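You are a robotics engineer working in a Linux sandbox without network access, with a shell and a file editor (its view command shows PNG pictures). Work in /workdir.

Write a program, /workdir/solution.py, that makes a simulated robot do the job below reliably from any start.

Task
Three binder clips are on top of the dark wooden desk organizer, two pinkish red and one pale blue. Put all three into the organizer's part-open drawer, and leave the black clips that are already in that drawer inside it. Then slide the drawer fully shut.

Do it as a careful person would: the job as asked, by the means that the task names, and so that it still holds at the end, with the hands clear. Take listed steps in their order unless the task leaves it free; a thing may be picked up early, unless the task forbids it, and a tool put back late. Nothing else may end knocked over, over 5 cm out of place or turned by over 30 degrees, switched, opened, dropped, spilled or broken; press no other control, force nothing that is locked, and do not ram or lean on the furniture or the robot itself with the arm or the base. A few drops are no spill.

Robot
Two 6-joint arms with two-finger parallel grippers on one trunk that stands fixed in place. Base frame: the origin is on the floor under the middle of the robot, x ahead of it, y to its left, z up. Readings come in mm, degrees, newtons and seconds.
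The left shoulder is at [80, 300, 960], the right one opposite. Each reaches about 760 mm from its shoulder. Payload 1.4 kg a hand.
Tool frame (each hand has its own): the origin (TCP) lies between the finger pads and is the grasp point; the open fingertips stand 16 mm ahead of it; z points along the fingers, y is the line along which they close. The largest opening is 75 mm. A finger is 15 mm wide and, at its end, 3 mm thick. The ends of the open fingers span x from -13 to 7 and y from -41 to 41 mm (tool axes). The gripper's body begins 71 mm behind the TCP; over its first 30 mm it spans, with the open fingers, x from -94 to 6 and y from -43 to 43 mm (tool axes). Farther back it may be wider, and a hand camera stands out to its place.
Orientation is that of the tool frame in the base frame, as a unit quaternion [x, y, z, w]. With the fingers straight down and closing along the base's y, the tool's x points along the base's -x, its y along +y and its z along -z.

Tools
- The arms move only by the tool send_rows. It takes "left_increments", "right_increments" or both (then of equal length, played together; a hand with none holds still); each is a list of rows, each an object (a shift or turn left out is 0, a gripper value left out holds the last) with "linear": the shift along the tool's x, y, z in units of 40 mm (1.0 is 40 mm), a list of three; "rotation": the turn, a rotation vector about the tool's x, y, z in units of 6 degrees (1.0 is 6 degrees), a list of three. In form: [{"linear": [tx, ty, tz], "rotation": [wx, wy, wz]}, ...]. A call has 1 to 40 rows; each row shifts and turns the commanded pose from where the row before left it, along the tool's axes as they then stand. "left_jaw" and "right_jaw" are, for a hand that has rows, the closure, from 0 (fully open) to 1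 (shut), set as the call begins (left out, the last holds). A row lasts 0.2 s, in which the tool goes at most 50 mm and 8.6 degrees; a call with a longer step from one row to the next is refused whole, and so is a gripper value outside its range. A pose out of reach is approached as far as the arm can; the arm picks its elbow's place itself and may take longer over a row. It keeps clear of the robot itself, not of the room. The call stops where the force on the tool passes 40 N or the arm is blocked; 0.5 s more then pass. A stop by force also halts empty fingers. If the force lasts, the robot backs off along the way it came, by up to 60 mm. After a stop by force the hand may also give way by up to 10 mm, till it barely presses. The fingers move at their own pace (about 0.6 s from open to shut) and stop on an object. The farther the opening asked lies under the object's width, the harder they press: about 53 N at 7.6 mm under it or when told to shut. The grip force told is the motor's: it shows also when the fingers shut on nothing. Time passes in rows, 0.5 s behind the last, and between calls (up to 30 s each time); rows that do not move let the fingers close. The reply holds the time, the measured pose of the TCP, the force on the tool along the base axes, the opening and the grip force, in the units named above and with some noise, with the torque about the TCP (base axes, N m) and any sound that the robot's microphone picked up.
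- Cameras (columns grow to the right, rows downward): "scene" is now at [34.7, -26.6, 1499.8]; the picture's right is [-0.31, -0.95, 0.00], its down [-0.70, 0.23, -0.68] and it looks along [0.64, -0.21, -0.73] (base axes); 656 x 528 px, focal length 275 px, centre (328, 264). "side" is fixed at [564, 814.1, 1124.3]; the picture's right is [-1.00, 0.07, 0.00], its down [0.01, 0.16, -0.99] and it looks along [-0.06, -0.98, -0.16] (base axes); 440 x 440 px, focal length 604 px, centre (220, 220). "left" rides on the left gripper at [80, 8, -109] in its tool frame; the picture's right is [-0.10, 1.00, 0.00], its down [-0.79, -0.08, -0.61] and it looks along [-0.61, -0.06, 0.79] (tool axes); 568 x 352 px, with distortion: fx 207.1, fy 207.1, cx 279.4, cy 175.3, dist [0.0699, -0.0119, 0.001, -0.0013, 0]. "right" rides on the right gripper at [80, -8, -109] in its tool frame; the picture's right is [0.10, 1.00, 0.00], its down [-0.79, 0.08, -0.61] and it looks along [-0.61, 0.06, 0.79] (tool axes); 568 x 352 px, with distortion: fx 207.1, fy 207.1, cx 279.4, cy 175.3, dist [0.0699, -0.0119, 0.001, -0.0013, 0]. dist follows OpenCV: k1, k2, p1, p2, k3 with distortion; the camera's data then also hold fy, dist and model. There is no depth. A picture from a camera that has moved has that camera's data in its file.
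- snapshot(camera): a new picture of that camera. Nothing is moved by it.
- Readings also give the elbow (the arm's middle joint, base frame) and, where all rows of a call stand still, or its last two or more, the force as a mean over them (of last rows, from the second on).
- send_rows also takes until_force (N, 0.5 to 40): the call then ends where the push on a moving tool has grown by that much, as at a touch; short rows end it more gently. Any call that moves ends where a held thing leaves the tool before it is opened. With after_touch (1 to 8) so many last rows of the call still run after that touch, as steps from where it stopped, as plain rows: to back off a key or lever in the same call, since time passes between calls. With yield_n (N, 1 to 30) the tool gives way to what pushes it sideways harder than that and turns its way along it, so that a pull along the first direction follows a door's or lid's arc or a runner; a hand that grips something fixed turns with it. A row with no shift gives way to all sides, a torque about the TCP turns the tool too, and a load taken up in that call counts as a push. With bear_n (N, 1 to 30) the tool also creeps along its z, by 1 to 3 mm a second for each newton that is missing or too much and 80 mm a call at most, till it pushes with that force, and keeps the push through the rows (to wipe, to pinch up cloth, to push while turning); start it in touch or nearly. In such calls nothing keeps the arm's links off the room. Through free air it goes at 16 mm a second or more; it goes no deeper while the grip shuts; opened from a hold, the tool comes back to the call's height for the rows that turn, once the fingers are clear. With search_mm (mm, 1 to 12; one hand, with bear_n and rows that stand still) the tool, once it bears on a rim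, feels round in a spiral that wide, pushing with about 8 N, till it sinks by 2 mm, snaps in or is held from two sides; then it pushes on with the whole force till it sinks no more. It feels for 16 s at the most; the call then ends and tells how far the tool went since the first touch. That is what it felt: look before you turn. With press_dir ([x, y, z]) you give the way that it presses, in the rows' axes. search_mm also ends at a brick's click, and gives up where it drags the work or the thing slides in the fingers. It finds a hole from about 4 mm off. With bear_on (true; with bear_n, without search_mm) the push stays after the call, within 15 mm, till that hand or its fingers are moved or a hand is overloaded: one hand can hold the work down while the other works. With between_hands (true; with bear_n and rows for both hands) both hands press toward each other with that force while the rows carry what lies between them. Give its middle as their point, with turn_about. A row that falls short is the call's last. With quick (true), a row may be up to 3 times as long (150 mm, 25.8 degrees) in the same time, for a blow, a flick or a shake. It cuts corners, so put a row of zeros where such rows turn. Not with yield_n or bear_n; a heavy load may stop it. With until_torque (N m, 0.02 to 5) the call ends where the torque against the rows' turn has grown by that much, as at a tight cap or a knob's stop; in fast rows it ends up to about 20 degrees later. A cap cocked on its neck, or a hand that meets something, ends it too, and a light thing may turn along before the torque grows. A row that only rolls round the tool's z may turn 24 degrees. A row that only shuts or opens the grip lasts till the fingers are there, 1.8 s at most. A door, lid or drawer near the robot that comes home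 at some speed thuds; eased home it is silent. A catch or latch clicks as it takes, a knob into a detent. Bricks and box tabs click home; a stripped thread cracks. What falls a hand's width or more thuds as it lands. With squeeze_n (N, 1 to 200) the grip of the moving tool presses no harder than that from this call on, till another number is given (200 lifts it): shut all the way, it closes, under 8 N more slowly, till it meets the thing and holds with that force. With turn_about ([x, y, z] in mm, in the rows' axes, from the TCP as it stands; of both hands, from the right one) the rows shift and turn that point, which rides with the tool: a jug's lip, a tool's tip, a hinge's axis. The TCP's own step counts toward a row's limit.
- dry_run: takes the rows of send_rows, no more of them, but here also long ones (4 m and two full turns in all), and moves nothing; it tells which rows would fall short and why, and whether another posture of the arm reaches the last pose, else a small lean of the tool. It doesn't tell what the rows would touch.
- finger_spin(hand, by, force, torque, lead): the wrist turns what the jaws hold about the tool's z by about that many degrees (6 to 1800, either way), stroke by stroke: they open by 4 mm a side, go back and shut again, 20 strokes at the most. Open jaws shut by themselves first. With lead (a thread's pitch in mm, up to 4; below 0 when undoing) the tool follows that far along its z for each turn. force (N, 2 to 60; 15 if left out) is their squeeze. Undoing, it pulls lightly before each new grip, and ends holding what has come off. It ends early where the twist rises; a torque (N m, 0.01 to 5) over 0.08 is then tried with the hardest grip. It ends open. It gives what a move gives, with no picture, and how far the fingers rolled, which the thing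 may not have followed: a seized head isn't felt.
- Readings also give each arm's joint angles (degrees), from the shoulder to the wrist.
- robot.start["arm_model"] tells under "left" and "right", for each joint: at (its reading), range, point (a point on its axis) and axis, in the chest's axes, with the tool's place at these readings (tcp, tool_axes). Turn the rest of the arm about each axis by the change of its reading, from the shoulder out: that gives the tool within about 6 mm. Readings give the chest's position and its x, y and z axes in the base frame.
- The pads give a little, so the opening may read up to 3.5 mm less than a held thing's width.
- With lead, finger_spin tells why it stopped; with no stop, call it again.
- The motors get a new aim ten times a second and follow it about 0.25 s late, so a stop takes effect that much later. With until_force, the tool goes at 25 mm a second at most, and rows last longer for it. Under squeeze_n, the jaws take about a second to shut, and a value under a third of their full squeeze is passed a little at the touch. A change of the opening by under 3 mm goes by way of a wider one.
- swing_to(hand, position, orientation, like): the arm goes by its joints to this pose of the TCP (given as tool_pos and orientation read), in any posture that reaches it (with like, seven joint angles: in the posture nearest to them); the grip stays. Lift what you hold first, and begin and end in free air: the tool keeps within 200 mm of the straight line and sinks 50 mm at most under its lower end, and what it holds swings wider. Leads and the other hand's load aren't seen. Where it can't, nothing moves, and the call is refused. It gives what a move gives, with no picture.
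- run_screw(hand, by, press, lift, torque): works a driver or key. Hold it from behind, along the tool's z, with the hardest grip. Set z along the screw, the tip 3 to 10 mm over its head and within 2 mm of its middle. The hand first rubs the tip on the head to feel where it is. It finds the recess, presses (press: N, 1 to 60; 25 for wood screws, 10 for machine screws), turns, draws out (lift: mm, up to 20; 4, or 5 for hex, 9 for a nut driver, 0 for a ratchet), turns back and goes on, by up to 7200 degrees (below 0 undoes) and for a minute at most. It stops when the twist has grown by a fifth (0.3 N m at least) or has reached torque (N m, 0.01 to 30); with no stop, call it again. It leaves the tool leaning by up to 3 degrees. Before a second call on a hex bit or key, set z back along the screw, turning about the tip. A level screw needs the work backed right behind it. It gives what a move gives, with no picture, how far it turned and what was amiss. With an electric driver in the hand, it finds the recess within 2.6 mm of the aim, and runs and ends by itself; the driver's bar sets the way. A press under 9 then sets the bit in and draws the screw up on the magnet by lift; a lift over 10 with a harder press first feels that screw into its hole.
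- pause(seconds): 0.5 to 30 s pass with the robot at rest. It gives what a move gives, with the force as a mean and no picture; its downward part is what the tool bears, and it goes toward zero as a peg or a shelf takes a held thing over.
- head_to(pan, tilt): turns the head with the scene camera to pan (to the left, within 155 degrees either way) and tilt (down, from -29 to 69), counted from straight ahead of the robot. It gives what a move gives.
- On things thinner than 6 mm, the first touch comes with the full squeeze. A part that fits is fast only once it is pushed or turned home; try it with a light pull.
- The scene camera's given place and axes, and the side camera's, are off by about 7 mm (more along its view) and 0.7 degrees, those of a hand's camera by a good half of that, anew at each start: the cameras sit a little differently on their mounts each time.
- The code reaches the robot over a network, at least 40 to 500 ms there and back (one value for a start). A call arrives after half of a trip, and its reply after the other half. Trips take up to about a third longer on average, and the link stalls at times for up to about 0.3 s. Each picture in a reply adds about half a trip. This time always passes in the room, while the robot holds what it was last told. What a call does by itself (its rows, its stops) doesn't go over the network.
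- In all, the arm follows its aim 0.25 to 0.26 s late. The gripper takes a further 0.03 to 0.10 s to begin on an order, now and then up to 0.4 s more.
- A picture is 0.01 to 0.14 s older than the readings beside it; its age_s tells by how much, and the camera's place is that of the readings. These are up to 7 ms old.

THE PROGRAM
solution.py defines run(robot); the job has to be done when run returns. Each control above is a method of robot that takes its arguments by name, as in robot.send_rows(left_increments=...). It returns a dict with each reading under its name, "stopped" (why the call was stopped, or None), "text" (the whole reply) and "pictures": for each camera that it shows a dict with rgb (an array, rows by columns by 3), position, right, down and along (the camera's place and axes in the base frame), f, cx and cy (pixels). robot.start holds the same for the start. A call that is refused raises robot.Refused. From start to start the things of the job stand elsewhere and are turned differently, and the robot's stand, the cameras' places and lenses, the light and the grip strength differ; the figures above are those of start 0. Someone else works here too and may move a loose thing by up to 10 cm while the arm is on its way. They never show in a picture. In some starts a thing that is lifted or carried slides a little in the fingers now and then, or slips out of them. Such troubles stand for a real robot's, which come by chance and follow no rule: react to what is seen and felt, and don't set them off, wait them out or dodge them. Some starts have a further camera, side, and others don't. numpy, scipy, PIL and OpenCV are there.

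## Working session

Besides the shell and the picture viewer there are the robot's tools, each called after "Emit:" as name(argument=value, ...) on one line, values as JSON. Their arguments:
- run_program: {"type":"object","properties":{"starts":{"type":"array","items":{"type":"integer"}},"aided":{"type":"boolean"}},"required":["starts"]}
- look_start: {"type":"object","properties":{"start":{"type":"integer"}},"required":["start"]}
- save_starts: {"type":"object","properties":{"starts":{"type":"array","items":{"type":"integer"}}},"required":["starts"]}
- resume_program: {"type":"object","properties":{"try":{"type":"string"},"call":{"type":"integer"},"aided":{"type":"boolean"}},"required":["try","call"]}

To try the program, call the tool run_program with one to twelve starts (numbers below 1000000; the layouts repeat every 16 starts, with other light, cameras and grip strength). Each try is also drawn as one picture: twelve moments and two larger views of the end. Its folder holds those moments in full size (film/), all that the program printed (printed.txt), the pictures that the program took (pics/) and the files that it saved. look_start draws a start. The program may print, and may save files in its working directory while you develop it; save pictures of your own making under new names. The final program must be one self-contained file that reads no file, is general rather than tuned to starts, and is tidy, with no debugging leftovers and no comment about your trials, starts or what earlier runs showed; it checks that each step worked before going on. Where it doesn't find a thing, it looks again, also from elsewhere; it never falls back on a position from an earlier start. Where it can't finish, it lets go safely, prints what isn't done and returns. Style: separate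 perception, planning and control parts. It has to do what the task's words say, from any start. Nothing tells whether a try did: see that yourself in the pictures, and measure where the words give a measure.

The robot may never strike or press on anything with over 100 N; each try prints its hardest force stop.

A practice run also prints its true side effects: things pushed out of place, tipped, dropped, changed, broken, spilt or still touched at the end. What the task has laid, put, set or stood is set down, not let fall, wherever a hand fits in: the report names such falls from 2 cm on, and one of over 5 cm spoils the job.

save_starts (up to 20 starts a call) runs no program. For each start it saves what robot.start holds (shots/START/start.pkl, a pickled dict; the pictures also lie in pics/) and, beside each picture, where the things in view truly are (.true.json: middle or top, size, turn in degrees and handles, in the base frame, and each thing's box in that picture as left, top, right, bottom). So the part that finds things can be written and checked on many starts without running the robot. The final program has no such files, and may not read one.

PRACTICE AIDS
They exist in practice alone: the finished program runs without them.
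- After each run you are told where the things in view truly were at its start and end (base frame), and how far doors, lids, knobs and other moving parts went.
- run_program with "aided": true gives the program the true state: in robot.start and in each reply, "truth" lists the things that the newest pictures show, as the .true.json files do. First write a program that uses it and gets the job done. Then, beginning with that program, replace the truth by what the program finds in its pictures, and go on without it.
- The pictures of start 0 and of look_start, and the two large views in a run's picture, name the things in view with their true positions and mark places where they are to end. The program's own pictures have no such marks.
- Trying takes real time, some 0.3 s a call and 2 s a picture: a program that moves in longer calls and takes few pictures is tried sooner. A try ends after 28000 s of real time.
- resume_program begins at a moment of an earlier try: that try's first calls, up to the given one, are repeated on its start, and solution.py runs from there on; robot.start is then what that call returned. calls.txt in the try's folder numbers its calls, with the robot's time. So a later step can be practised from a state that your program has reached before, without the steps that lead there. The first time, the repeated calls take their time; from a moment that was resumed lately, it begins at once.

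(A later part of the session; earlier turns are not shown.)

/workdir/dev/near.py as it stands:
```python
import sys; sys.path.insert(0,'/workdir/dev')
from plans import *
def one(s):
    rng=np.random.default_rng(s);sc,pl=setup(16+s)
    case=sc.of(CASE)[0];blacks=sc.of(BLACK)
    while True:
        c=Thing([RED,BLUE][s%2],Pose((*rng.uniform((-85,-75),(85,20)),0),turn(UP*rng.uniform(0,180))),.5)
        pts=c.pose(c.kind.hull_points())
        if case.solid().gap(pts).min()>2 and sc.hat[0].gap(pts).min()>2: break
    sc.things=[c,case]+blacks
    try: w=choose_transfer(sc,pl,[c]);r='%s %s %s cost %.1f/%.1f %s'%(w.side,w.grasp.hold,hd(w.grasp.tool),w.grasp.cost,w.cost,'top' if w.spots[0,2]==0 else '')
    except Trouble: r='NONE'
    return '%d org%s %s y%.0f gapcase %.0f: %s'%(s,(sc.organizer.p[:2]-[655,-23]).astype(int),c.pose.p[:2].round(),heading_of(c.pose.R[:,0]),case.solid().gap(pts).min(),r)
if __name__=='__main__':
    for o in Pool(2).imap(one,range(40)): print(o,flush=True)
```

Emit:
run_program(starts=[240,241,242,244,245,246,247,248,249,250,251,256])

```text
start 240: the program ran to its end; ended at 413 s after 105 calls; force stops 0; side effects: none; picture: runs/019_start240/film.png
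truly, at the start (base frame, mm): binder clip middle [618.0, 109.0, 858.0], turned -2.0 degrees; clip drawer top [568.0, -171.0, 766.0], turned -92.0 degrees; binder clip middle [673.0, 59.0, 858.0], turned -47.0 degrees; binder clip middle [587.0, 21.0, 858.0], turned -131.0 degrees; clip drawer middle [539.0, -170.0, 782.0], slid to 80.0 (shut 0.0, open 110.0); glasses case lid middle [607.0, -127.0, 870.0], turned to -0.0 degrees (shut 0.0, open 100.0); glasses case middle [607.0, -127.0, 850.0], turned -88.0 degrees; binder clip middle [560.0, -201.0, 784.0], turned -10.0 degrees; binder clip middle [563.0, -81.0, 784.0], turned -90.0 degrees; binder clip middle [582.0, -141.0, 784.0], turned -50.0 degrees; binder clip middle [579.0, -261.0, 784.0], turned 30.0 degrees; stamp drawer middle [627.0, 128.0, 782.0], slid to 0.0 (shut 0.0, open 110.0)
truly, at the end (base frame, mm): binder clip middle [616.0, -248.0, 784.0], turned -3.0 degrees; binder clip middle [612.0, -117.0, 784.0], turned -13.0 degrees; binder clip middle [617.0, -158.0, 784.0], turned 175.0 degrees; clip drawer middle [619.0, -172.0, 782.0], slid to 0.0 (shut 0.0, open 110.0); staple remover middle [641.0, -457.0, 800.0], turned -160.0 degrees
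truly, parts that move: clip drawer slides from 0 (shut) to 110 (open) mm: 80 at the start, -0 to 80 on the way, 0 at the end; glasses case lid turns from 0 (shut) to 100 (open) degrees: -0 at the start, -0 to -0 on the way, -0 at the end; stamp drawer slides from 0 (shut) to 110 (open) mm: 0 at the start, 0 to 0 on the way, 0 at the end; writing board slides from 0 (shut) to 300 (open) mm: 0 at the start, 0 to 0 on the way, 0 at the end
Done: the three clips are in the drawer and it is shut.

start 241: the program ran to its end; ended at 429 s after 108 calls; force stops 0; side effects: none; picture: runs/019_start241/film.png
truly, at the start (base frame, mm): binder clip middle [665.0, 184.0, 858.0], turned -140.0 degrees; clip drawer top [568.0, -221.0, 766.0], turned -92.0 degrees; binder clip middle [638.0, -48.0, 858.0], turned -140.0 degrees; binder clip middle [585.0, 52.0, 858.0], turned 166.0 degrees; clip drawer middle [539.0, -220.0, 782.0], slid to 80.0 (shut 0.0, open 110.0); glasses case lid middle [607.0, -177.0, 870.0], turned to -0.0 degrees (shut 0.0, open 100.0); glasses case middle [607.0, -177.0, 850.0], turned -88.0 degrees; binder clip middle [563.0, -131.0, 784.0], turned -90.0 degrees; binder clip middle [560.0, -251.0, 784.0], turned -10.0 degrees; binder clip middle [582.0, -191.0, 784.0], turned -50.0 degrees; binder clip middle [579.0, -311.0, 784.0], turned 30.0 degrees
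truly, at the end (base frame, mm): binder clip middle [616.0, -207.0, 784.0], turned 179.0 degrees; binder clip middle [602.0, -167.0, 784.0], turned 178.0 degrees; binder clip middle [611.0, -317.0, 784.0], turned 89.0 degrees; clip drawer middle [619.0, -222.0, 782.0], slid to 0.0 (shut 0.0, open 110.0); glasses case lid middle [607.0, -177.0, 870.0], turned to -0.0 degrees (shut 0.0, open 100.0); glasses case middle [607.0, -177.0, 850.0], turned -88.0 degrees; staple remover middle [641.0, -507.0, 800.0], turned -160.0 degrees
truly, parts that move: clip drawer slides from 0 (shut) to 110 (open) mm: 80 at the start, -0 to 80 on the way, 0 at the end; glasses case lid turns from 0 (shut) to 100 (open) degrees: -0 at the start, -0 to -0 on the way, -0 at the end; stamp drawer slides from 0 (shut) to 110 (open) mm: 0 at the start, 0 to 0 on the way, 0 at the end; berry box wall-side flap turns from -88 (shut) to 175 (open) degrees: 22 at the start, 22 to 22 on the way, 22 at the end; writing board slides from 0 (shut) to 300 (open) mm: 0 at the start, 0 to 0 on the way, 0 at the end
Done: the three clips are in the drawer and it is shut.

start 242: the program ran to its end; ended at 371 s after 85 calls; force stops 0; side effects: none; picture: runs/019_start242/film.png
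truly, at the start (base frame, mm): binder clip middle [698.0, 284.0, 858.0], turned -138.0 degrees; clip drawer top [568.0, -121.0, 766.0], turned -92.0 degrees; binder clip middle [618.0, 220.0, 858.0], turned 175.0 degrees; binder clip middle [681.0, 151.0, 858.0], turned 37.0 degrees; clip drawer middle [539.0, -120.0, 782.0], slid to 80.0 (shut 0.0, open 110.0); binder clip middle [579.0, -211.0, 784.0], turned 30.0 degrees; binder clip middle [560.0, -151.0, 784.0], turned -10.0 degrees; binder clip middle [582.0, -91.0, 784.0], turned -50.0 degrees; composition book middle [665.0, -375.0, 770.0], turned -91.0 degrees; glasses case lid middle [607.0, -77.0, 870.0], turned to -0.0 degrees (shut 0.0, open 100.0); spiral notebook middle [660.0, -392.0, 756.0], turned -88.0 degrees; glasses case middle [607.0, -77.0, 850.0], turned -88.0 degrees; binder clip middle [563.0, -31.0, 784.0], turned -90.0 degrees; pen middle [731.0, -358.0, 849.0], turned -107.0 degrees; pencil middle [736.0, -325.0, 853.0], turned -83.0 degrees; pencil cup middle [735.0, -342.0, 829.0], turned -90.0 degrees
truly, at the end (base frame, mm): binder clip middle [620.0, -107.0, 784.0], turned 174.0 degrees; clip drawer top [648.0, -123.0, 766.0], turned -91.0 degrees; binder clip middle [628.0, -68.0, 784.0], turned 170.0 degrees; binder clip middle [608.0, -24.0, 784.0], turned 95.0 degrees; clip drawer middle [619.0, -122.0, 782.0], slid to 0.0 (shut 0.0, open 110.0); staple remover middle [641.0, -407.0, 800.0], turned -160.0 degrees
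truly, parts that move: clip drawer slides from 0 (shut) to 110 (open) mm: 80 at the start, -0 to 80 on the way, 0 at the end; glasses case lid turns from 0 (shut) to 100 (open) degrees: -0 at the start, -0 to -0 on the way, -0 at the end; stamp drawer slides from 0 (shut) to 110 (open) mm: 0 at the start, 0 to 0 on the way, 0 at the end; writing board slides from 0 (shut) to 300 (open) mm: 0 at the start, 0 to 0 on the way, 0 at the end; berry box wall-side flap turns from -88 (shut) to 175 (open) degrees: 22 at the start, 22 to 22 on the way, 22 at the end; berry box rear flap turns from -88 (shut) to 175 (open) degrees: -0 at the start, -0 to -0 on the way, -0 at the end
Done: the three clips are in the drawer and it is shut.

start 244: the program ran to its end; ended at 434 s after 106 calls; force stops 0; side effects: none; picture: runs/019_start244/film.png
truly, at the start (base frame, mm): binder clip middle [629.0, 80.0, 858.0], turned -54.0 degrees; clip drawer top [618.0, -171.0, 766.0], turned -92.0 degrees; binder clip middle [745.0, 218.0, 858.0], turned -149.0 degrees; binder clip middle [702.0, 64.0, 858.0], turned -104.0 degrees; clip drawer middle [589.0, -170.0, 782.0], slid to 80.0 (shut 0.0, open 110.0); glasses case lid middle [657.0, -127.0, 870.0], turned to -0.0 degrees (shut 0.0, open 100.0); binder clip middle [613.0, -81.0, 784.0], turned -90.0 degrees; glasses case middle [657.0, -127.0, 850.0], turned -88.0 degrees; binder clip middle [610.0, -201.0, 784.0], turned -10.0 degrees
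truly, at the end (base frame, mm): binder clip middle [656.0, -266.0, 784.0], turned -96.0 degrees; binder clip middle [663.0, -158.0, 784.0], turned 174.0 degrees; binder clip middle [665.0, -74.0, 784.0], turned -98.0 degrees; clip drawer middle [669.0, -172.0, 782.0], slid to 0.0 (shut 0.0, open 110.0)
truly, parts that move: clip drawer slides from 0 (shut) to 110 (open) mm: 80 at the start, -0 to 80 on the way, 0 at the end; glasses case lid turns from 0 (shut) to 100 (open) degrees: -0 at the start, -0 to -0 on the way, -0 at the end; stamp drawer slides from 0 (shut) to 110 (open) mm: 0 at the start, 0 to 0 on the way, 0 at the end; writing board slides from 0 (shut) to 300 (open) mm: 0 at the start, 0 to 0 on the way, 0 at the end; berry box wall-side flap turns from -88 (shut) to 175 (open) degrees: 22 at the start, 22 to 22 on the way, 22 at the end; berry box rear flap turns from -88 (shut) to 175 (open) degrees: -0 at the start, -0 to -0 on the way, -0 at the end
Done: the three clips are in the drawer and it is shut.

start 245: the program ran to its end; ended at 509 s after 122 calls; force stops 0; side effects: none; picture: runs/019_start245/film.png
truly, at the start (base frame, mm): binder clip middle [668.0, 134.0, 858.0], turned -175.0 degrees; clip drawer top [568.0, -221.0, 766.0], turned -92.0 degrees; binder clip middle [583.0, 33.0, 858.0], turned -96.0 degrees; binder clip middle [723.0, 84.0, 858.0], turned 144.0 degrees; clip drawer middle [539.0, -220.0, 782.0], slid to 80.0 (shut 0.0, open 110.0); glasses case lid middle [607.0, -177.0, 870.0], turned to -0.0 degrees (shut 0.0, open 100.0); glasses case middle [607.0, -177.0, 850.0], turned -88.0 degrees; binder clip middle [563.0, -131.0, 784.0], turned -90.0 degrees; binder clip middle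 [560.0, -251.0, 784.0], turned -10.0 degrees; binder clip middle [582.0, -191.0, 784.0], turned -50.0 degrees; binder clip middle [579.0, -311.0, 784.0], turned 30.0 degrees; desk organizer middle [655.0, -73.0, 798.0], turned -92.0 degrees
truly, at the end (base frame, mm): binder clip middle [609.0, -314.0, 784.0], turned 89.0 degrees; binder clip middle [613.0, -208.0, 784.0], turned -87.0 degrees; binder clip middle [601.0, -159.0, 784.0], turned 95.0 degrees; clip drawer middle [619.0, -222.0, 782.0], slid to 0.0 (shut 0.0, open 110.0); glasses case lid middle [607.0, -177.0, 870.0], turned to -0.0 degrees (shut 0.0, open 100.0); glasses case middle [607.0, -177.0, 850.0], turned -88.0 degrees; staple remover middle [641.0, -507.0, 800.0], turned -160.0 degrees
truly, parts that move: clip drawer slides from 0 (shut) to 110 (open) mm: 80 at the start, -0 to 80 on the way, 0 at the end; glasses case lid turns from 0 (shut) to 100 (open) degrees: -0 at the start, -0 to -0 on the way, -0 at the end; stamp drawer slides from 0 (shut) to 110 (open) mm: 0 at the start, 0 to 0 on the way, 0 at the end; berry box wall-side flap turns from -88 (shut) to 175 (open) degrees: 22 at the start, 22 to 22 on the way, 22 at the end; writing board slides from 0 (shut) to 300 (open) mm: 0 at the start, 0 to 0 on the way, 0 at the end
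Done: the three clips are in the drawer and it is shut.

start 246: the program ran to its end; ended at 399 s after 106 calls; force stops 0; side effects: none; picture: runs/019_start246/film.png
truly, at the start (base frame, mm): binder clip middle [657.0, 305.0, 858.0], turned -172.0 degrees; clip drawer top [568.0, -121.0, 766.0], turned -92.0 degrees; binder clip middle [614.0, 51.0, 858.0], turned 155.0 degrees; binder clip middle [708.0, 123.0, 858.0], turned 175.0 degrees; clip drawer middle [539.0, -120.0, 782.0], slid to 80.0 (shut 0.0, open 110.0); binder clip middle [579.0, -211.0, 784.0], turned 30.0 degrees; binder clip middle [560.0, -151.0, 784.0], turned -10.0 degrees; binder clip middle [582.0, -91.0, 784.0], turned -50.0 degrees; composition book middle [665.0, -375.0, 770.0], turned -91.0 degrees; glasses case lid middle [607.0, -77.0, 870.0], turned to -0.0 degrees (shut 0.0, open 100.0); spiral notebook middle [660.0, -392.0, 756.0], turned -88.0 degrees; glasses case middle [607.0, -77.0, 850.0], turned -88.0 degrees; binder clip middle [563.0, -31.0, 784.0], turned -90.0 degrees; pen middle [731.0, -358.0, 849.0], turned -107.0 degrees; pencil middle [736.0, -325.0, 853.0], turned -83.0 degrees; pencil cup middle [735.0, -342.0, 829.0], turned -90.0 degrees
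truly, at the end (base frame, mm): binder clip middle [626.0, -113.0, 784.0], turned 168.0 degrees; binder clip middle [618.0, -73.0, 784.0], turned 177.0 degrees; binder clip middle [611.0, -220.0, 784.0], turned 176.0 degrees; clip drawer middle [619.0, -122.0, 782.0], slid to 0.0 (shut 0.0, open 110.0); staple remover middle [641.0, -407.0, 800.0], turned -160.0 degrees
truly, parts that move: clip drawer slides from 0 (shut) to 110 (open) mm: 80 at the start, -0 to 80 on the way, 0 at the end; glasses case lid turns from 0 (shut) to 100 (open) degrees: -0 at the start, -0 to -0 on the way, -0 at the end; stamp drawer slides from 0 (shut) to 110 (open) mm: 0 at the start, 0 to 0 on the way, 0 at the end; writing board slides from 0 (shut) to 300 (open) mm: 0 at the start, 0 to 0 on the way, 0 at the end; berry box wall-side flap turns from -88 (shut) to 175 (open) degrees: 22 at the start, 22 to 22 on the way, 22 at the end
Done: the three clips are in the drawer and it is shut.

start 247: the program ran to its end; ended at 436 s after 106 calls; force stops 0; side effects: none; picture: runs/019_start247/film.png
truly, at the start (base frame, mm): binder clip middle [693.0, 62.0, 858.0], turned 107.0 degrees; clip drawer top [568.0, -221.0, 766.0], turned -92.0 degrees; binder clip middle [582.0, 160.0, 858.0], turned 108.0 degrees; binder clip middle [612.0, 19.0, 858.0], turned -155.0 degrees; clip drawer middle [539.0, -220.0, 782.0], slid to 80.0 (shut 0.0, open 110.0); glasses case lid middle [607.0, -177.0, 870.0], turned to -0.0 degrees (shut 0.0, open 100.0); glasses case middle [607.0, -177.0, 850.0], turned -88.0 degrees; binder clip middle [563.0, -131.0, 784.0], turned -90.0 degrees; binder clip middle [560.0, -251.0, 784.0], turned -10.0 degrees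; binder clip middle [582.0, -191.0, 784.0], turned -50.0 degrees; binder clip middle [579.0, -311.0, 784.0], turned 30.0 degrees; desk organizer middle [655.0, -73.0, 798.0], turned -92.0 degrees
truly, at the end (base frame, mm): binder clip middle [615.0, -167.0, 784.0], turned 1.0 degrees; binder clip middle [605.0, -319.0, 784.0], turned 82.0 degrees; binder clip middle [616.0, -208.0, 784.0], turned -177.0 degrees; clip drawer middle [619.0, -222.0, 782.0], slid to 0.0 (shut 0.0, open 110.0); glasses case lid middle [607.0, -177.0, 870.0], turned to -0.0 degrees (shut 0.0, open 100.0); glasses case middle [607.0, -177.0, 850.0], turned -88.0 degrees; staple remover middle [641.0, -507.0, 800.0], turned -160.0 degrees
truly, parts that move: clip drawer slides from 0 (shut) to 110 (open) mm: 80 at the start, -0 to 80 on the way, 0 at the end; glasses case lid turns from 0 (shut) to 100 (open) degrees: -0 at the start, -0 to -0 on the way, -0 at the end; stamp drawer slides from 0 (shut) to 110 (open) mm: 0 at the start, 0 to 0 on the way, 0 at the end; writing board slides from 0 (shut) to 300 (open) mm: 0 at the start, 0 to 0 on the way, 0 at the end
Done: the three clips are in the drawer and it is shut.

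start 248: the program ran to its end; ended at 364 s after 88 calls; force stops 0; side effects: none; picture: runs/019_start248/film.png
truly, at the start (base frame, mm): binder clip middle [626.0, 115.0, 858.0], turned 26.0 degrees; clip drawer top [568.0, -221.0, 766.0], turned -92.0 degrees; binder clip middle [667.0, 21.0, 858.0], turned -74.0 degrees; binder clip middle [585.0, 34.0, 858.0], turned -85.0 degrees; clip drawer middle [539.0, -220.0, 782.0], slid to 80.0 (shut 0.0, open 110.0); glasses case lid middle [607.0, -177.0, 870.0], turned to -0.0 degrees (shut 0.0, open 100.0); glasses case middle [607.0, -177.0, 850.0], turned -88.0 degrees; binder clip middle [560.0, -251.0, 784.0], turned -10.0 degrees; binder clip middle [563.0, -131.0, 784.0], turned -90.0 degrees; binder clip middle [582.0, -191.0, 784.0], turned -50.0 degrees; binder clip middle [579.0, -311.0, 784.0], turned 30.0 degrees
truly, at the end (base frame, mm): binder clip middle [612.0, -293.0, 784.0], turned 3.0 degrees; binder clip middle [606.0, -152.0, 784.0], turned -91.0 degrees; binder clip middle [622.0, -200.0, 784.0], turned -91.0 degrees; clip drawer middle [619.0, -222.0, 782.0], slid to 0.0 (shut 0.0, open 110.0); glasses case lid middle [607.0, -177.0, 870.0], turned to -0.0 degrees (shut 0.0, open 100.0); glasses case middle [607.0, -177.0, 850.0], turned -88.0 degrees; staple remover middle [641.0, -507.0, 800.0], turned -160.0 degrees
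truly, parts that move: clip drawer slides from 0 (shut) to 110 (open) mm: 80 at the start, -0 to 80 on the way, 0 at the end; glasses case lid turns from 0 (shut) to 100 (open) degrees: -0 at the start, -0 to -0 on the way, -0 at the end; stamp drawer slides from 0 (shut) to 110 (open) mm: 0 at the start, 0 to 0 on the way, 0 at the end; writing board slides from 0 (shut) to 300 (open) mm: 0 at the start, 0 to 0 on the way, 0 at the end
Done: the three clips are in the drawer and it is shut.

start 249: the program ran to its end; ended at 450 s after 112 calls; force stops 0; side effects: none; picture: runs/019_start249/film.png
truly, at the start (base frame, mm): binder clip middle [718.0, 168.0, 858.0], turned -109.0 degrees; clip drawer top [568.0, -171.0, 766.0], turned -92.0 degrees; binder clip middle [705.0, 80.0, 858.0], turned -49.0 degrees; binder clip middle [623.0, 13.0, 858.0], turned 121.0 degrees; clip drawer middle [539.0, -170.0, 782.0], slid to 80.0 (shut 0.0, open 110.0); glasses case lid middle [607.0, -127.0, 870.0], turned to -0.0 degrees (shut 0.0, open 100.0); glasses case middle [607.0, -127.0, 850.0], turned -88.0 degrees; binder clip middle [563.0, -81.0, 784.0], turned -90.0 degrees; binder clip middle [560.0, -201.0, 784.0], turned -10.0 degrees; binder clip middle [582.0, -141.0, 784.0], turned -50.0 degrees; binder clip middle [579.0, -261.0, 784.0], turned 30.0 degrees
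truly, at the end (base frame, mm): binder clip middle [605.0, -74.0, 784.0], turned -93.0 degrees; binder clip middle [609.0, -270.0, 784.0], turned -2.0 degrees; binder clip middle [616.0, -125.0, 784.0], turned 84.0 degrees; clip drawer middle [619.0, -172.0, 782.0], slid to 0.0 (shut 0.0, open 110.0); staple remover middle [641.0, -457.0, 800.0], turned -160.0 degrees
truly, parts that move: clip drawer slides from 0 (shut) to 110 (open) mm: 80 at the start, -0 to 80 on the way, 0 at the end; glasses case lid turns from 0 (shut) to 100 (open) degrees: -0 at the start, -0 to -0 on the way, -0 at the end; stamp drawer slides from 0 (shut) to 110 (open) mm: 0 at the start, 0 to 0 on the way, 0 at the end; writing board slides from 0 (shut) to 300 (open) mm: 0 at the start, 0 to 0 on the way, 0 at the end; berry box wall-side flap turns from -88 (shut) to 175 (open) degrees: 22 at the start, 22 to 22 on the way, 22 at the end
Trying again: a clip is not where it was seen.
Done: the three clips are in the drawer and it is shut.

start 250: the program ran to its end; ended at 574 s after 153 calls; force stops 0; side effects: none; picture: runs/019_start250/film.png
truly, at the start (base frame, mm): binder clip middle [718.0, 227.0, 858.0], turned -158.0 degrees; clip drawer top [568.0, -171.0, 766.0], turned -92.0 degrees; binder clip middle [648.0, 231.0, 858.0], turned 178.0 degrees; binder clip middle [695.0, 84.0, 858.0], turned -28.0 degrees; clip drawer middle [539.0, -170.0, 782.0], slid to 80.0 (shut 0.0, open 110.0); binder clip middle [579.0, -261.0, 784.0], turned 30.0 degrees; binder clip middle [560.0, -201.0, 784.0], turned -10.0 degrees; binder clip middle [582.0, -141.0, 784.0], turned -50.0 degrees; glasses case lid middle [607.0, -127.0, 870.0], turned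 to -0.0 degrees (shut 0.0, open 100.0); glasses case middle [607.0, -127.0, 850.0], turned -88.0 degrees; binder clip middle [563.0, -81.0, 784.0], turned -90.0 degrees; staple remover middle [641.0, -457.0, 800.0], turned -160.0 degrees; composition book middle [665.0, -425.0, 770.0], turned -91.0 degrees; spiral notebook middle [660.0, -442.0, 756.0], turned -88.0 degrees; pencil middle [736.0, -375.0, 853.0], turned -83.0 degrees; pen middle [731.0, -408.0, 849.0], turned -107.0 degrees
truly, at the end (base frame, mm): binder clip middle [617.0, -123.0, 784.0], turned 166.0 degrees; clip drawer top [648.0, -173.0, 766.0], turned -91.0 degrees; binder clip middle [620.0, -164.0, 784.0], turned -179.0 degrees; binder clip middle [612.0, -241.0, 784.0], turned -1.0 degrees; clip drawer middle [619.0, -172.0, 782.0], slid to 0.0 (shut 0.0, open 110.0); staple remover middle [641.0, -457.0, 800.0], turned -160.0 degrees; glasses case lid middle [607.0, -127.0, 870.0], turned to -0.0 degrees (shut 0.0, open 100.0)
truly, parts that move: clip drawer slides from 0 (shut) to 110 (open) mm: 80 at the start, -0 to 80 on the way, 0 at the end; glasses case lid turns from 0 (shut) to 100 (open) degrees: -0 at the start, -0 to -0 on the way, -0 at the end; stamp drawer slides from 0 (shut) to 110 (open) mm: 0 at the start, 0 to 0 on the way, 0 at the end; berry box wall-side flap turns from -88 (shut) to 175 (open) degrees: 22 at the start, 22 to 22 on the way, 22 at the end; berry box rear flap turns from -88 (shut) to 175 (open) degrees: -0 at the start, -0 to -0 on the way, -0 at the end; writing board slides from 0 (shut) to 300 (open) mm: 0 at the start, 0 to 0 on the way, 0 at the end
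Trying again: a clip is no longer where it was seen.
Done: the three clips are in the drawer and it is shut.

start 251: the program ran to its end; ended at 355 s after 86 calls; force stops 0; side effects: none; picture: runs/019_start251/film.png
truly, at the start (base frame, mm): binder clip middle [708.0, 230.0, 858.0], turned 92.0 degrees; clip drawer top [568.0, -121.0, 766.0], turned -92.0 degrees; binder clip middle [667.0, 281.0, 858.0], turned -95.0 degrees; binder clip middle [672.0, 124.0, 858.0], turned -47.0 degrees; clip drawer middle [539.0, -120.0, 782.0], slid to 80.0 (shut 0.0, open 110.0); binder clip middle [579.0, -211.0, 784.0], turned 30.0 degrees; binder clip middle [560.0, -151.0, 784.0], turned -10.0 degrees; staple remover middle [641.0, -407.0, 800.0], turned -160.0 degrees; binder clip middle [582.0, -91.0, 784.0], turned -50.0 degrees; composition book middle [665.0, -375.0, 770.0], turned -91.0 degrees; spiral notebook middle [660.0, -392.0, 756.0], turned -88.0 degrees; glasses case lid middle [607.0, -77.0, 870.0], turned to -0.0 degrees (shut 0.0, open 100.0); glasses case middle [607.0, -77.0, 850.0], turned -88.0 degrees; binder clip middle [563.0, -31.0, 784.0], turned -90.0 degrees; pen middle [731.0, -358.0, 849.0], turned -107.0 degrees; pencil middle [736.0, -325.0, 853.0], turned -83.0 degrees
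truly, at the end (base frame, mm): binder clip middle [602.0, -26.0, 784.0], turned 86.0 degrees; clip drawer top [648.0, -123.0, 766.0], turned -91.0 degrees; binder clip middle [621.0, -75.0, 784.0], turned -95.0 degrees; binder clip middle [623.0, -116.0, 784.0], turned -14.0 degrees; clip drawer middle [619.0, -122.0, 782.0], slid to 0.0 (shut 0.0, open 110.0); staple remover middle [641.0, -407.0, 800.0], turned -160.0 degrees
truly, parts that move: clip drawer slides from 0 (shut) to 110 (open) mm: 80 at the start, -0 to 80.3 on the way, 0 at the end; glasses case lid turns from 0 (shut) to 100 (open) degrees: -0 at the start, -0 to -0 on the way, -0 at the end; stamp drawer slides from 0 (shut) to 110 (open) mm: 0 at the start, 0 to 0 on the way, 0 at the end; berry box wall-side flap turns from -88 (shut) to 175 (open) degrees: 22 at the start, 22 to 22 on the way, 22 at the end; writing board slides from 0 (shut) to 300 (open) mm: 0 at the start, 0 to 0 on the way, 0 at the end; berry box rear flap turns from -88 (shut) to 175 (open) degrees: -0 at the start, -0 to -0 on the way, -0 at the end
Done: the three clips are in the drawer and it is shut.

start 256: the program ran to its end; ended at 425 s after 104 calls; force stops 0; side effects: none; picture: runs/019_start256/film.png
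truly, at the start (base frame, mm): binder clip middle [618.0, 109.0, 858.0], turned -2.0 degrees; clip drawer top [568.0, -171.0, 766.0], turned -92.0 degrees; binder clip middle [673.0, 59.0, 858.0], turned -47.0 degrees; binder clip middle [587.0, 21.0, 858.0], turned -131.0 degrees; clip drawer middle [539.0, -170.0, 782.0], slid to 80.0 (shut 0.0, open 110.0); glasses case lid middle [607.0, -127.0, 870.0], turned to -0.0 degrees (shut 0.0, open 100.0); glasses case middle [607.0, -127.0, 850.0], turned -88.0 degrees; binder clip middle [560.0, -201.0, 784.0], turned -10.0 degrees; binder clip middle [563.0, -81.0, 784.0], turned -90.0 degrees; binder clip middle [582.0, -141.0, 784.0], turned -50.0 degrees; binder clip middle [579.0, -261.0, 784.0], turned 30.0 degrees
truly, at the end (base frame, mm): binder clip middle [635.0, -167.0, 784.0], turned -14.0 degrees; clip drawer top [648.0, -173.0, 766.0], turned -92.0 degrees; binder clip middle [625.0, -122.0, 784.0], turned -9.0 degrees; binder clip middle [610.0, -244.0, 784.0], turned 178.0 degrees; clip drawer middle [619.0, -172.0, 782.0], slid to 0.0 (shut 0.0, open 110.0); staple remover middle [641.0, -457.0, 800.0], turned -160.0 degrees
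truly, parts that move: clip drawer slides from 0 (shut) to 110 (open) mm: 80 at the start, -0 to 80.5 on the way, 0 at the end; glasses case lid turns from 0 (shut) to 100 (open) degrees: -0 at the start, -0 to -0 on the way, -0 at the end; stamp drawer slides from 0 (shut) to 110 (open) mm: 0 at the start, 0 to 0 on the way, 0 at the end; writing board slides from 0 (shut) to 300 (open) mm: 0 at the start, 0 to 0 on the way, 0 at the end
Trying again: a clip is not where it was seen.
Done: the three clips are in the drawer and it is shut.
```

```bash
cd /workdir; grep -H -E "SOUND|NOT ARRIVED|STOPPED|REFUSED|FAILED" runs/01[89]_*/trace.txt | cut -c6-200; for s in 249 250 256; do grep -v '^   go' runs/019_start$s/trace.txt | grep -B5 -A4 "TROUBLE in stow" | cut -c1-170; echo; done; python3 dev/near.py 019 2>&1 | tail -20
```

```text
018_start231/trace.txt:STOPPED stopped in row 1 (right hand): the held thing left the tool; the commanded pose is now the measured one
018_start231/trace.txt:SOUND .0]] head pan, tilt: [0.0, 48.1] heard: thud
018_start234/trace.txt:  NOT ARRIVED
018_start235/trace.txt:SOUND .0]] head pan, tilt: [0.1, 48.1] heard: thud
018_start236/trace.txt:SOUND .0]] head pan, tilt: [0.0, 47.9] heard: thud
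018_start237/trace.txt:SOUND .0]] head pan, tilt: [0.0, 48.1] heard: thud
018_start238/trace.txt:SOUND .0]] head pan, tilt: [0.0, 48.0] heard: thud
019_start244/trace.txt:SOUND .0]] head pan, tilt: [0.0, 48.0] heard: thud
019_start248/trace.txt:SOUND .0]] head pan, tilt: [0.0, 47.9] heard: thud
019_start256/trace.txt:  NOT ARRIVED
019_start256/trace.txt:SOUND 0]] head pan, tilt: [-0.1, 47.9] heard: thud
SCENE gre[ -47 -105    0] y92 d5.0, red[-34  35   0] y116 d2.8, red[ 56 193   0] y77 d3.0, blu[ 46 104   0] y132 d2.6, bla[ -69 -119  -74] y133 d2.9, bla[-90 -58 -74] y90
PLAN right red[-34  35   0] y116 d2.8 (0, 16.0, 34, 10, 0.8) [-42.9  30.5  38.5] h26 t48 2.3 -> [-118.6 -247.6  -30.2] h-3 t40 3.3 16s
  open 69 -> 68.9 [-374.7 -387.6  167.5] h-27 t12
V3 right [-42.   34.4  93.9] h26 t47 sup 0.67/117 op 80.5 corr [-0.4  3.2 -8. ] 
     | red[ -2 118   0] y124 d1.9, red[ 56 193   0] y77 d3.0, blu[ 48 107   0] y129 d2.5
  TROUBLE in stow_clips a clip is not where it was seen
  open 69 -> 68.9 [-42.   34.4  93.9] h26 t47
V4 right [-59.2  25.  154.1] h26 t47 sup 0.69/80 op 80.5 corr [-0.6 -1.2  0.5] 
     | red[ -1 117   0] y125 d2.0, red[ 59 194   0] y74 d2.6, blu[ 49 105   0] y129 d2.2
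  freed

V8 right [-65.7  35.5  98.9] h37 t43 sup 0.76/129 op 80.4 corr [ 3.  -3.  -2.8] 
     | red[ 37 110   0] y152 d2.2, blu[-61  44   0] y129 d1.5
  open 60 -> 60.1 [-65.7  35.5  98.9] h37 t43
V9 right [-69.5  40.3  49.2] h40 t42 sup 0.74/136 op 80.4 corr [ 0.6  1.4 -2.9] 
  TROUBLE in close_in a clip is no longer where it was seen
  TROUBLE in stow_clips a clip is no longer where it was seen
  open 60 -> 60.1 [-69.5  40.3  49.2] h40 t42
V10 right [-69.6  40.1 111. ] h40 t42 sup 0.71/124 op 80.4 corr [-0.7 -0.1  0.7] 
     | red[ 37 110   0] y153 d2.0, red[ 56 252   0] y25 d2.2, blu[35 59  0] y129 d1.8
  freed

SCENE gre[ -49 -107    0] y94 d4.9, blu[16 83  0] y135 d2.2, bla[-92 -59 -74] y91 d2.6, bla[ -72 -121  -74] y134 d2.4, bla[ -73 -240  -74] y31 d2.3, bla[ -95 -180  -74] y
PLAN left blu[16 83  0] y135 d2.2 (1, 19.0, 32, 10, 0.8) [ 8.8 90.2 35.7] h-45 t52 1.8 -> [-116.1 -100.2  -32.2] h-6 t45 5.3 7s
  open 50 -> 49.5 [-369.9  428.4  185. ] h19 t8
V15 left [ 8.7 95.3 73.3] h-45 t52 sup 0.58/64 op 81.4 corr [-0.8  4.7 -7.5] 
     | 
  TROUBLE in stow_clips a clip is not where it was seen
  open 50 -> 49.5 [ 8.7 95.3 73.3] h-45 t52
V16 left [  9.9  95.8 134.8] h-45 t53 sup 0.30/44 op 81.4 corr [ 0.  -0.   0.2] 
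     | red[-118 -220  -74] y-1 d3.0
  freed

20 org[  0 -50] [-68.  19.] y125 gapcase 20: left (1, 19.0, 30, 5, 0.0) h-55 t48 cost 0.7/6.6 top
21 org[ 0 50] [ 48. -17.] y128 gapcase 50: left (1, 19.0, 32, 10, 0.8) h-32 t58 cost 7.9/10.3 
22 org[0 0] [ 26. -31.] y178 gapcase 23: right (1, 19.0, 32, 10, 0.8) h3 t53 cost 2.9/4.1 
23 org[50  0] [ 33. -14.] y23 gapcase 35: right (1, 19.0, 32, 10, 0.8) h8 t65 cost 11.0/13.1 
24 org[ 0 50] [  1. -21.] y103 gapcase 10: NONE
25 org[ 0 50] [83. -0.] y22 gapcase 88: NONE
26 org[ 0 50] [36.  2.] y99 gapcase 48: left (0, 16.0, 34, 10, 0.8) h4 t60 cost 3.6/5.9 
27 org[0 0] [ 34. -45.] y22 gapcase 33: right (1, 19.0, 32, 10, 0.8) h7 t55 cost 5.6/7.0 
28 org[  0 -50] [60.  9.] y138 gapcase 68: NONE
29 org[50  0] [-45.  -0.] y111 gapcase 4: left (1, 19.0, 32, 10, 0.8) h-59 t60 cost 11.6/18.6 top
30 org[ 0 50] [16. -1.] y156 gapcase 23: left (1, 19.0, 32, 10, 0.8) h-34 t55 cost 4.0/6.5 
31 org[ 0 50] [ 35. -55.] y76 gapcase 37: left (0, 16.0, 34, 10, 0.8) h-24 t58 cost 9.0/11.2 
32 org[0 0] [ 79. -11.] y149 gapcase 76: NONE
33 org[0 0] [ 44. -23.] y36 gapcase 43: right (1, 19.0, 32, 10, 0.8) h16 t55 cost 5.9/7.2 
34 org[50 50] [-84.   8.] y44 gapcase 16: left (0, 16.0, 34, 10, 0.8) h-46 t45 cost 1.2/5.3 
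35 org[ 0 50] [-8. 11.] y146 gapcase 23: left (1, 19.0, 32, 10, 0.8) h-29 t48 cost 3.3/5.5 
36 org[50  0] [6. 8.] y44 gapcase 19: right (1, 19.0, 32, 10, 0.8) h29 t58 cost 11.9/13.6 
37 org[ 50 -50] [ 35. -12.] y12 gapcase 39: right (1, 19.0, 32, 10, 0.8) h12 t60 cost 5.0/6.4 
38 org[  0 -50] [23. 14.] y7 gapcase 32: right (1, 19.0, 32, 10, 0.8) h12 t53 cost 2.0/3.5 
39 org[50 50] [28. -2.] y119 gapcase 41: left (0, 16.0, 34, 10, 0.8) h-1 t65 cost 24.3/28.2 
```

View /workdir/runs/019_start250/film.png

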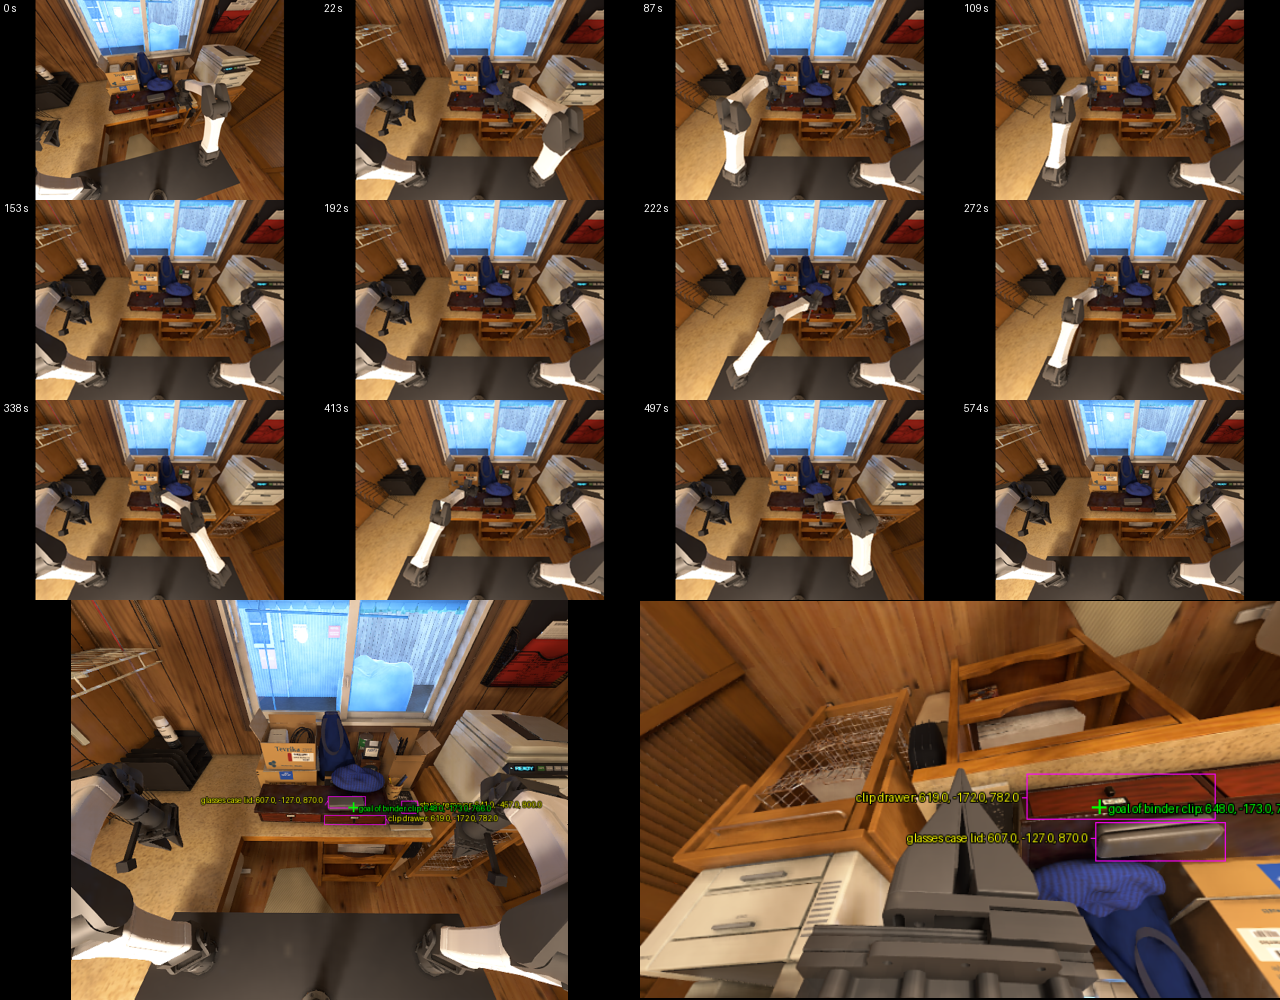

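```bash
cd /workdir; grep -v '^     |' runs/019_start256/trace.txt | grep -A42 "^V16" | cut -c1-190; echo; grep -B9 -A10 "NOT ARR" runs/018_start234/trace.txt | cut -c1-150; for f in $(grep -l SOUND runs/01[89]_*/trace.txt); do echo $f; grep -B2 -A1 SOUND $f | grep -v SOUND| cut -c1-110; done
```

```text
V16 left [  9.9  95.8 134.8] h-45 t53 sup 0.30/44 op 81.4 corr [ 0.  -0.   0.2] 
  freed
   go 17 [-173.3  170.1  158. ] h-0 t19 err [-3.3  0.1 -2. ] gap 49.5
V17 left [-173.5  170.2  158.6] h-0 t19 sup 0.64/223 op 81.2 corr [-0.3  0.   0.6] 
   go 11 [-121.   139.8  109. ] h-20 t28 err [-1.  -0.2 -1. ] gap 49.5
V18 left [-120.7  138.9  110.6] h-20 t28 sup 0.68/264 op 81.2 corr [ 0.3 -0.9  1.6] 
SCENE gre[ -49 -107    0] y94 d4.9, bla[-92 -59 -74] y91 d2.6, bla[ -72 -121  -74] y134 d2.4, bla[ -72 -240  -74] y31 d2.3, bla[ -94 -180  -74] y172 d2.5, red[ -98 -148  -74] y164 d2.7, red[
PLAN left blu[16 82  0] y132 d2.2 (1, 19.0, 32, 10, 0.8) [ 8.4 88.3 35.7] h-43 t52 4.0 -> [-115.9 -100.2  -32.2] h-6 t45 7.5 10s
  open 50 -> 49.5 [-120.7  138.9  110.6] h-20 t28
   go 13 [10.6 88.3 84.2] h-42 t53 err [2.1 0.  3.5] gap 49.5
V19 left [ 8.8 88.9 79.9] h-42 t53 sup 0.47/62 op 81.2 corr [-1.8  0.6 -4.4] 
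  open 50 -> 49.5 [ 8.8 88.9 79.9] h-42 t53
   go 8 [ -1.3 101.9  45.8] h-42 t49 err [ -1.3  -0.  -12.9] gap 49.5
V20 left [ -1.4 103.   49.2] h-41 t49 sup 0.63/79 op 81.2 corr [-0.1  1.   3.4] 
  close_in shift [ 6.3 -2.8  0.8]
   go 6 [ 6.1 98.1 38.6] h-41 t50 err [-0.1 -1.1  1.7] gap 49.5
  GRIP gap 17.0 [ 6.4 98.3 39.5] h-41 t50
  setting [-119.5 -100.2  -30.2] h-6 t45 clear 6.1 fall 3.0
   go 27 [-132.8  -97.5   36.6] h-6 t44 err [-2.2  1.6 -8.3] gap 17.0
V21 left [-133.5  -98.3   37.6] h-6 t44 sup 0.83/284 op 81.3 corr [-0.7 -0.8  1.1] load [-0.5 -0.1  3.7]
  setting [-118.5  -99.8  -27.8] h-6 t45 clear 8.5 fall 3.0
   go 8 [-129.   -99.6    4. ] h-6 t45 err [-1.6 -0.8  1.8] gap 17.0
V22 left [-128.9  -99.9    4.9] h-6 t45 sup 0.63/303 op 81.3 corr [ 0.1 -0.3  0.9] 
   go 8 [-115.6 -101.6  -23.9] h-7 t46 err [ 2.9 -1.8  3.9] gap 17.0
   go 5 [-119.4 -101.1  -30.2] h-6 t45 err [-1.  -1.3 -2.4] gap 17.0
   go 3 [-118.   -99.6  -28.2] h-6 t45 err [ 0.4  0.2 -0.4] gap 17.0
  open 29 -> 29.1 [-118.  -100.6  -25.2] h-6 t45
   go 12 [-176.8  -94.    59.2] h-6 t44 err [-0.6  0.4 -5.6] gap 29.1
V23 left [-175.3  -91.6   58.6] h-6 t44 sup 0.84/341 op 81.6 corr [ 1.4  2.4 -0.6] 
   go 27 [-367.9  426.2  185.4] h20 t7 err [-0.  -0.3  2.7] gap 29.1
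   go 20 [-149.6 -170.6   70.1] h61 t15 err [ 0.4 -0.6  0.1] gap 29.1
V24 right [-150.  -171.1   71.5] h61 t15 sup 0.50/157 op 81.4 corr [-0.4 -0.5  1.4] 
   go 26 [-168.9 -159.7   57.6] h-48 t15 err [-0.6  1.9 -2.4] gap 29.1
V25 right [-169.3 -162.6   58.3] h-49 t15 sup 0.73/196 op 80.9 corr [-0.4 -2.9  0.6] 
STOWED gre[ -49 -107    0] y94 d4.9, bla[-92 -60 -74] y93 d2.4, bla[ -72 -120  -74] y133 d2.7, bla[ -72 -240  -74] y31 d2.3, bla[ -95 -179  -74] y-5 d3.0, red[ -99 -145  -74] y169 d2.5, red[
  open 0 -> 0.3 [-169.3 -162.8   55.9] h-49 t15
   go 20 [-213.7 -178.6  -52.6] h-0 t59 err [-0.9 -0.6 -2.5] gap 0.3
V26 right [-213.1 -178.1  -51.8] h0 t60 sup 0.86/215 op 81.0 corr [0.6 0.5 0.8] 
   go 25 [-118.3 -178.4  -54.5] h0 t59 err [-4.4 -0.4 -4.4] gap 0.3
V27 right [-120.9 -177.6  -53.8] h0 t59 sup 0.86/245 op 16.5 corr [-2.6  0.8  0.7] 
SOUND 0]] head pan, tilt: [-0.1, 47.9] heard: thud
   go 49 [-105.8 -177.9  -60. ] h1 t58 err [-9.   0.1 -9.9] gap 0.3
   go 5 [-146.2 -181.2  -53.2] h-0 t60 err [ 0.6 -3.2 -3.1] gap 0.3

V8 left [ 28.4 110.6  79.5] h-25 t53 sup 0.46/56 op 81.5 corr [ 0.  -0.1 -0.2] 
     | red[ 36 109   0] y150 d2.2
  open 50 -> 49.2 [ 28.4 110.6  79.5] h-25 t53
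   go 8 [ 27.8 111.8  50.2] h-25 t52 err [-2.2  0.3 -1.6] gap 49.2
V9 left [ 27.8 111.9  50.3] h-25 t52 sup 0.72/57 op 81.5 corr [-0.   0.   0.1] 
  close_in shift [ 1. -1. -0.]
   go 7 [ 25.  110.2  17.6] h-26 t51 err [ -6.1  -0.4 -11.7] gap 49.2
   go 12 [ 28.7 112.1  23.3] h-25 t52 err [-2.3  1.5 -6. ] gap 49.2
   go 6 [ 27.3 111.1  21.7] h-26 t51 err [-3.8  0.5 -7.7] gap 49.2
  NOT ARRIVED
  GRIP gap 17.2 [ 26.9 111.1  20. ] h-25 t52
  setting [-75.1  26.7  23.6] h18 t55 clear 10.1 fall 3.0
   go 20 [-77.6  26.1  94.5] h18 t54 err [-2.5 -0.6 -4.1] gap 17.2
V10 left [-77.9  26.1  94.9] h18 t55 sup 0.81/57 op 81.5 corr [-0.3 -0.1  0.5] load [-2.5  0.3  0.9]
     | red[ 55 252   0] y26 d2.0
  setting [-77.1  25.8  22. ] h18 t55 clear 8.6 fall 3.0
   go 9 [-79.3  25.8  50.5] h18 t54 err [-2.2  0.  -1.5] gap 17.2
V11 left [-78.1  25.8  50.7] h19 t55 sup 0.84/171 op 81.5 corr [1.2 0.  0.2] 
   go 8 [-79.2  28.6  19.7] h18 t55 err [-2.1  2.8 -2.3] gap 17.2
   go 4 [-79.4  26.5  19.6] h18 t55 err [-2.3  0.7 -2.4] gap 17.2
runs/018_start231/trace.txt
   go 25 [-116.7 -108.5  -52.7] h-0 t60 err [-2.8 -0.5 -2.7] gap 0.1
V38 right [-116.5 -105.4  -53.5] h0 t60 sup 0.71/343 op 9.9 corr [ 0.1  3.1 -0.7] 
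   go 41 [-104.2 -106.   -55.1] h0 t58 err [-7.4  2.  -5. ] gap 0.1
runs/018_start235/trace.txt
   go 25 [-117.9 -188.9  -54.9] h0 t59 err [-4.1 -0.9 -4.9] gap 0.0
V24 right [-118.6 -189.3  -57.2] h1 t59 sup 0.84/250 op 10.7 corr [-0.7 -0.4 -2.2] 
   go 46 [-105.  -190.1  -56. ] h-0 t58 err [-8.1 -2.1 -5.9] gap 0.0
runs/018_start236/trace.txt
   go 25 [-116.5 -119.7  -53.6] h0 t59 err [-2.7 -1.7 -3.6] gap 0.0
V21 right [-118.8 -117.9  -53.6] h0 t59 sup 0.75/330 op 15.1 corr [-2.3  1.8  0. ] 
   go 45 [-105.5 -117.6  -59.5] h0 t58 err [-8.6  0.4 -9.4] gap 0.0
runs/018_start237/trace.txt
   go 25 [-117.3 -119.2  -53.2] h-0 t59 err [-3.4 -1.2 -3.2] gap 0.0
V21 right [-119.4 -117.3  -53. ] h-1 t59 sup 0.74/326 op 14.8 corr [-2.1  1.9  0.2] 
   go 46 [-106.6 -117.6  -57. ] h-0 t58 err [-9.7  0.4 -6.9] gap 0.0
runs/018_start238/trace.txt
   go 26 [-117.3 -187.8  -52.8] h0 t59 err [-3.4  0.2 -2.8] gap 0.0
V21 right [-117.6 -185.7  -53.1] h0 t59 sup 0.74/263 op 12.3 corr [-0.3  2.1 -0.3] 
   go 43 [-105.1 -186.1  -57.7] h-0 t58 err [-8.2  1.9 -7.6] gap 0.0
runs/019_start244/trace.txt
   go 25 [-115.3 -187.4  -52.5] h0 t60 err [-1.5  0.6 -2.5] gap 0.0
V26 right [-117.6 -186.2  -52.8] h0 t59 sup 0.76/276 op 13.4 corr [-2.2  1.2 -0.2] 
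   go 42 [-106.2 -186.9  -58.8] h0 t57 err [-9.4  1.1 -8.8] gap 0.0
runs/019_start248/trace.txt
   go 25 [-116.8 -118.5  -53.6] h0 t59 err [-2.9 -0.5 -3.5] gap 0.1
V21 right [-117.6 -116.1  -54.9] h0 t59 sup 0.75/323 op 9.6 corr [-0.8  2.4 -1.3] 
   go 43 [-104.8 -117.8  -55.9] h1 t59 err [-7.9  0.2 -5.9] gap 0.1
runs/019_start256/trace.txt
   go 25 [-118.3 -178.4  -54.5] h0 t59 err [-4.4 -0.4 -4.4] gap 0.3
V27 right [-120.9 -177.6  -53.8] h0 t59 sup 0.86/245 op 16.5 corr [-2.6  0.8  0.7] 
   go 49 [-105.8 -177.9  -60. ] h1 t58 err [-9.   0.1 -9.9] gap 0.3
```

```bash
cd /workdir; cat dev/fric.py; cat dev/lag.py | head -40
```

```text
import sys; sys.path.insert(0,'/workdir/dev')
from lib import *
def moves(run):
    L=spy(run);st=L[0][2];out={'left':[],'right':[]};aim={h:tool_reading(st,h) for h in out};read=dict(aim);K={h:Linkage(st,h,Pose()) for h in out}
    for name,kw,r in L:
        if name!='send_rows' or not isinstance(r,dict): continue
        h='left' if 'left_increments' in kw else 'right';A=[aim[h]]
        for row in kw[h+'_increments']: A.append(A[-1]@Pose(np.array(row['linear'])*40,turn(np.array(row['rotation'])*6)))
        new=tool_reading(r,h);bad=bool(r['stopped']) or 'out of reach' in r['text']
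        out[h].append(dict(aims=K[h].joints(Pose.row(A)),before=K[h].joints(read[h]),after=K[h].joints(new),bad=bad,gap=r[h+'_finger_gap'],jaw=h+'_jaw' in kw,p=new.p))
        aim[h]=new if bad else A[-1];read[h]=new
    return out
def fr(M):
    res=[]
    for j in range(6):
        v={1:[],-1:[]}
        for m in M:
            a=m['aims'][:,j]
            if m['bad'] or m['gap']<1 or len(a)<6: continue
            d=a[-1]-a[-6]
            if abs(d)>1.2 and (np.diff(a[-6:])*d>-1e-3).all(): v[int(np.sign(d))].append(a[-1]-m['after'][j])
        res.append('%5.2f/%5.2f'%tuple(np.median(v[s]) if v[s] else np.nan for s in (1,-1))+'(%.2f)'%np.nanmax([np.std(v[s]) if v[s] else 0 for s in (1,-1)]))
    return ' '.join(res)
if __name__=='__main__':
  for run in allruns(sys.argv[1:]):
    for h,M in moves(run).items(): print(run[9:],h[0],fr(M))
import sys; sys.path.insert(0,'/workdir/dev')
from lib import *
def lags(run):
    L=spy(run);st=L[0][2];out={}
    for h in ('left','right'):
        lk=Linkage(st,h,Pose());aim=tool_reading(st,h);rows=[];q=lk.joints(aim);qa=q
        for name,kw,r in L[1:]:
            if name!='send_rows' or h+'_increments' not in kw or not isinstance(r,dict): continue
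            A=[qa]
            for x in kw[h+'_increments']:
                aim=aim@Pose(np.array(x['linear'])*40,turn(np.array(x['rotation'])*6));A.append(lk.joints(aim))
            if r['stopped']: aim=tool_reading(r,h)
            qn=lk.joints(tool_reading(r,h));qa=lk.joints(aim)
            rows.append((np.array(A),q,qn,kw.get(h+'_jaw')));q=qn
        out[h]=rows
    return out
if __name__=='__main__':
  for h,rows in lags(sys.argv[1]).items():
    print(h)
    for A,q,qn,jaw in rows:
        if jaw is None: print('n%2d'%(len(A)-1),'last',A[-1]-A[-2],'moved',(qn-q).round(1),'lag',A[-1]-qn)
```

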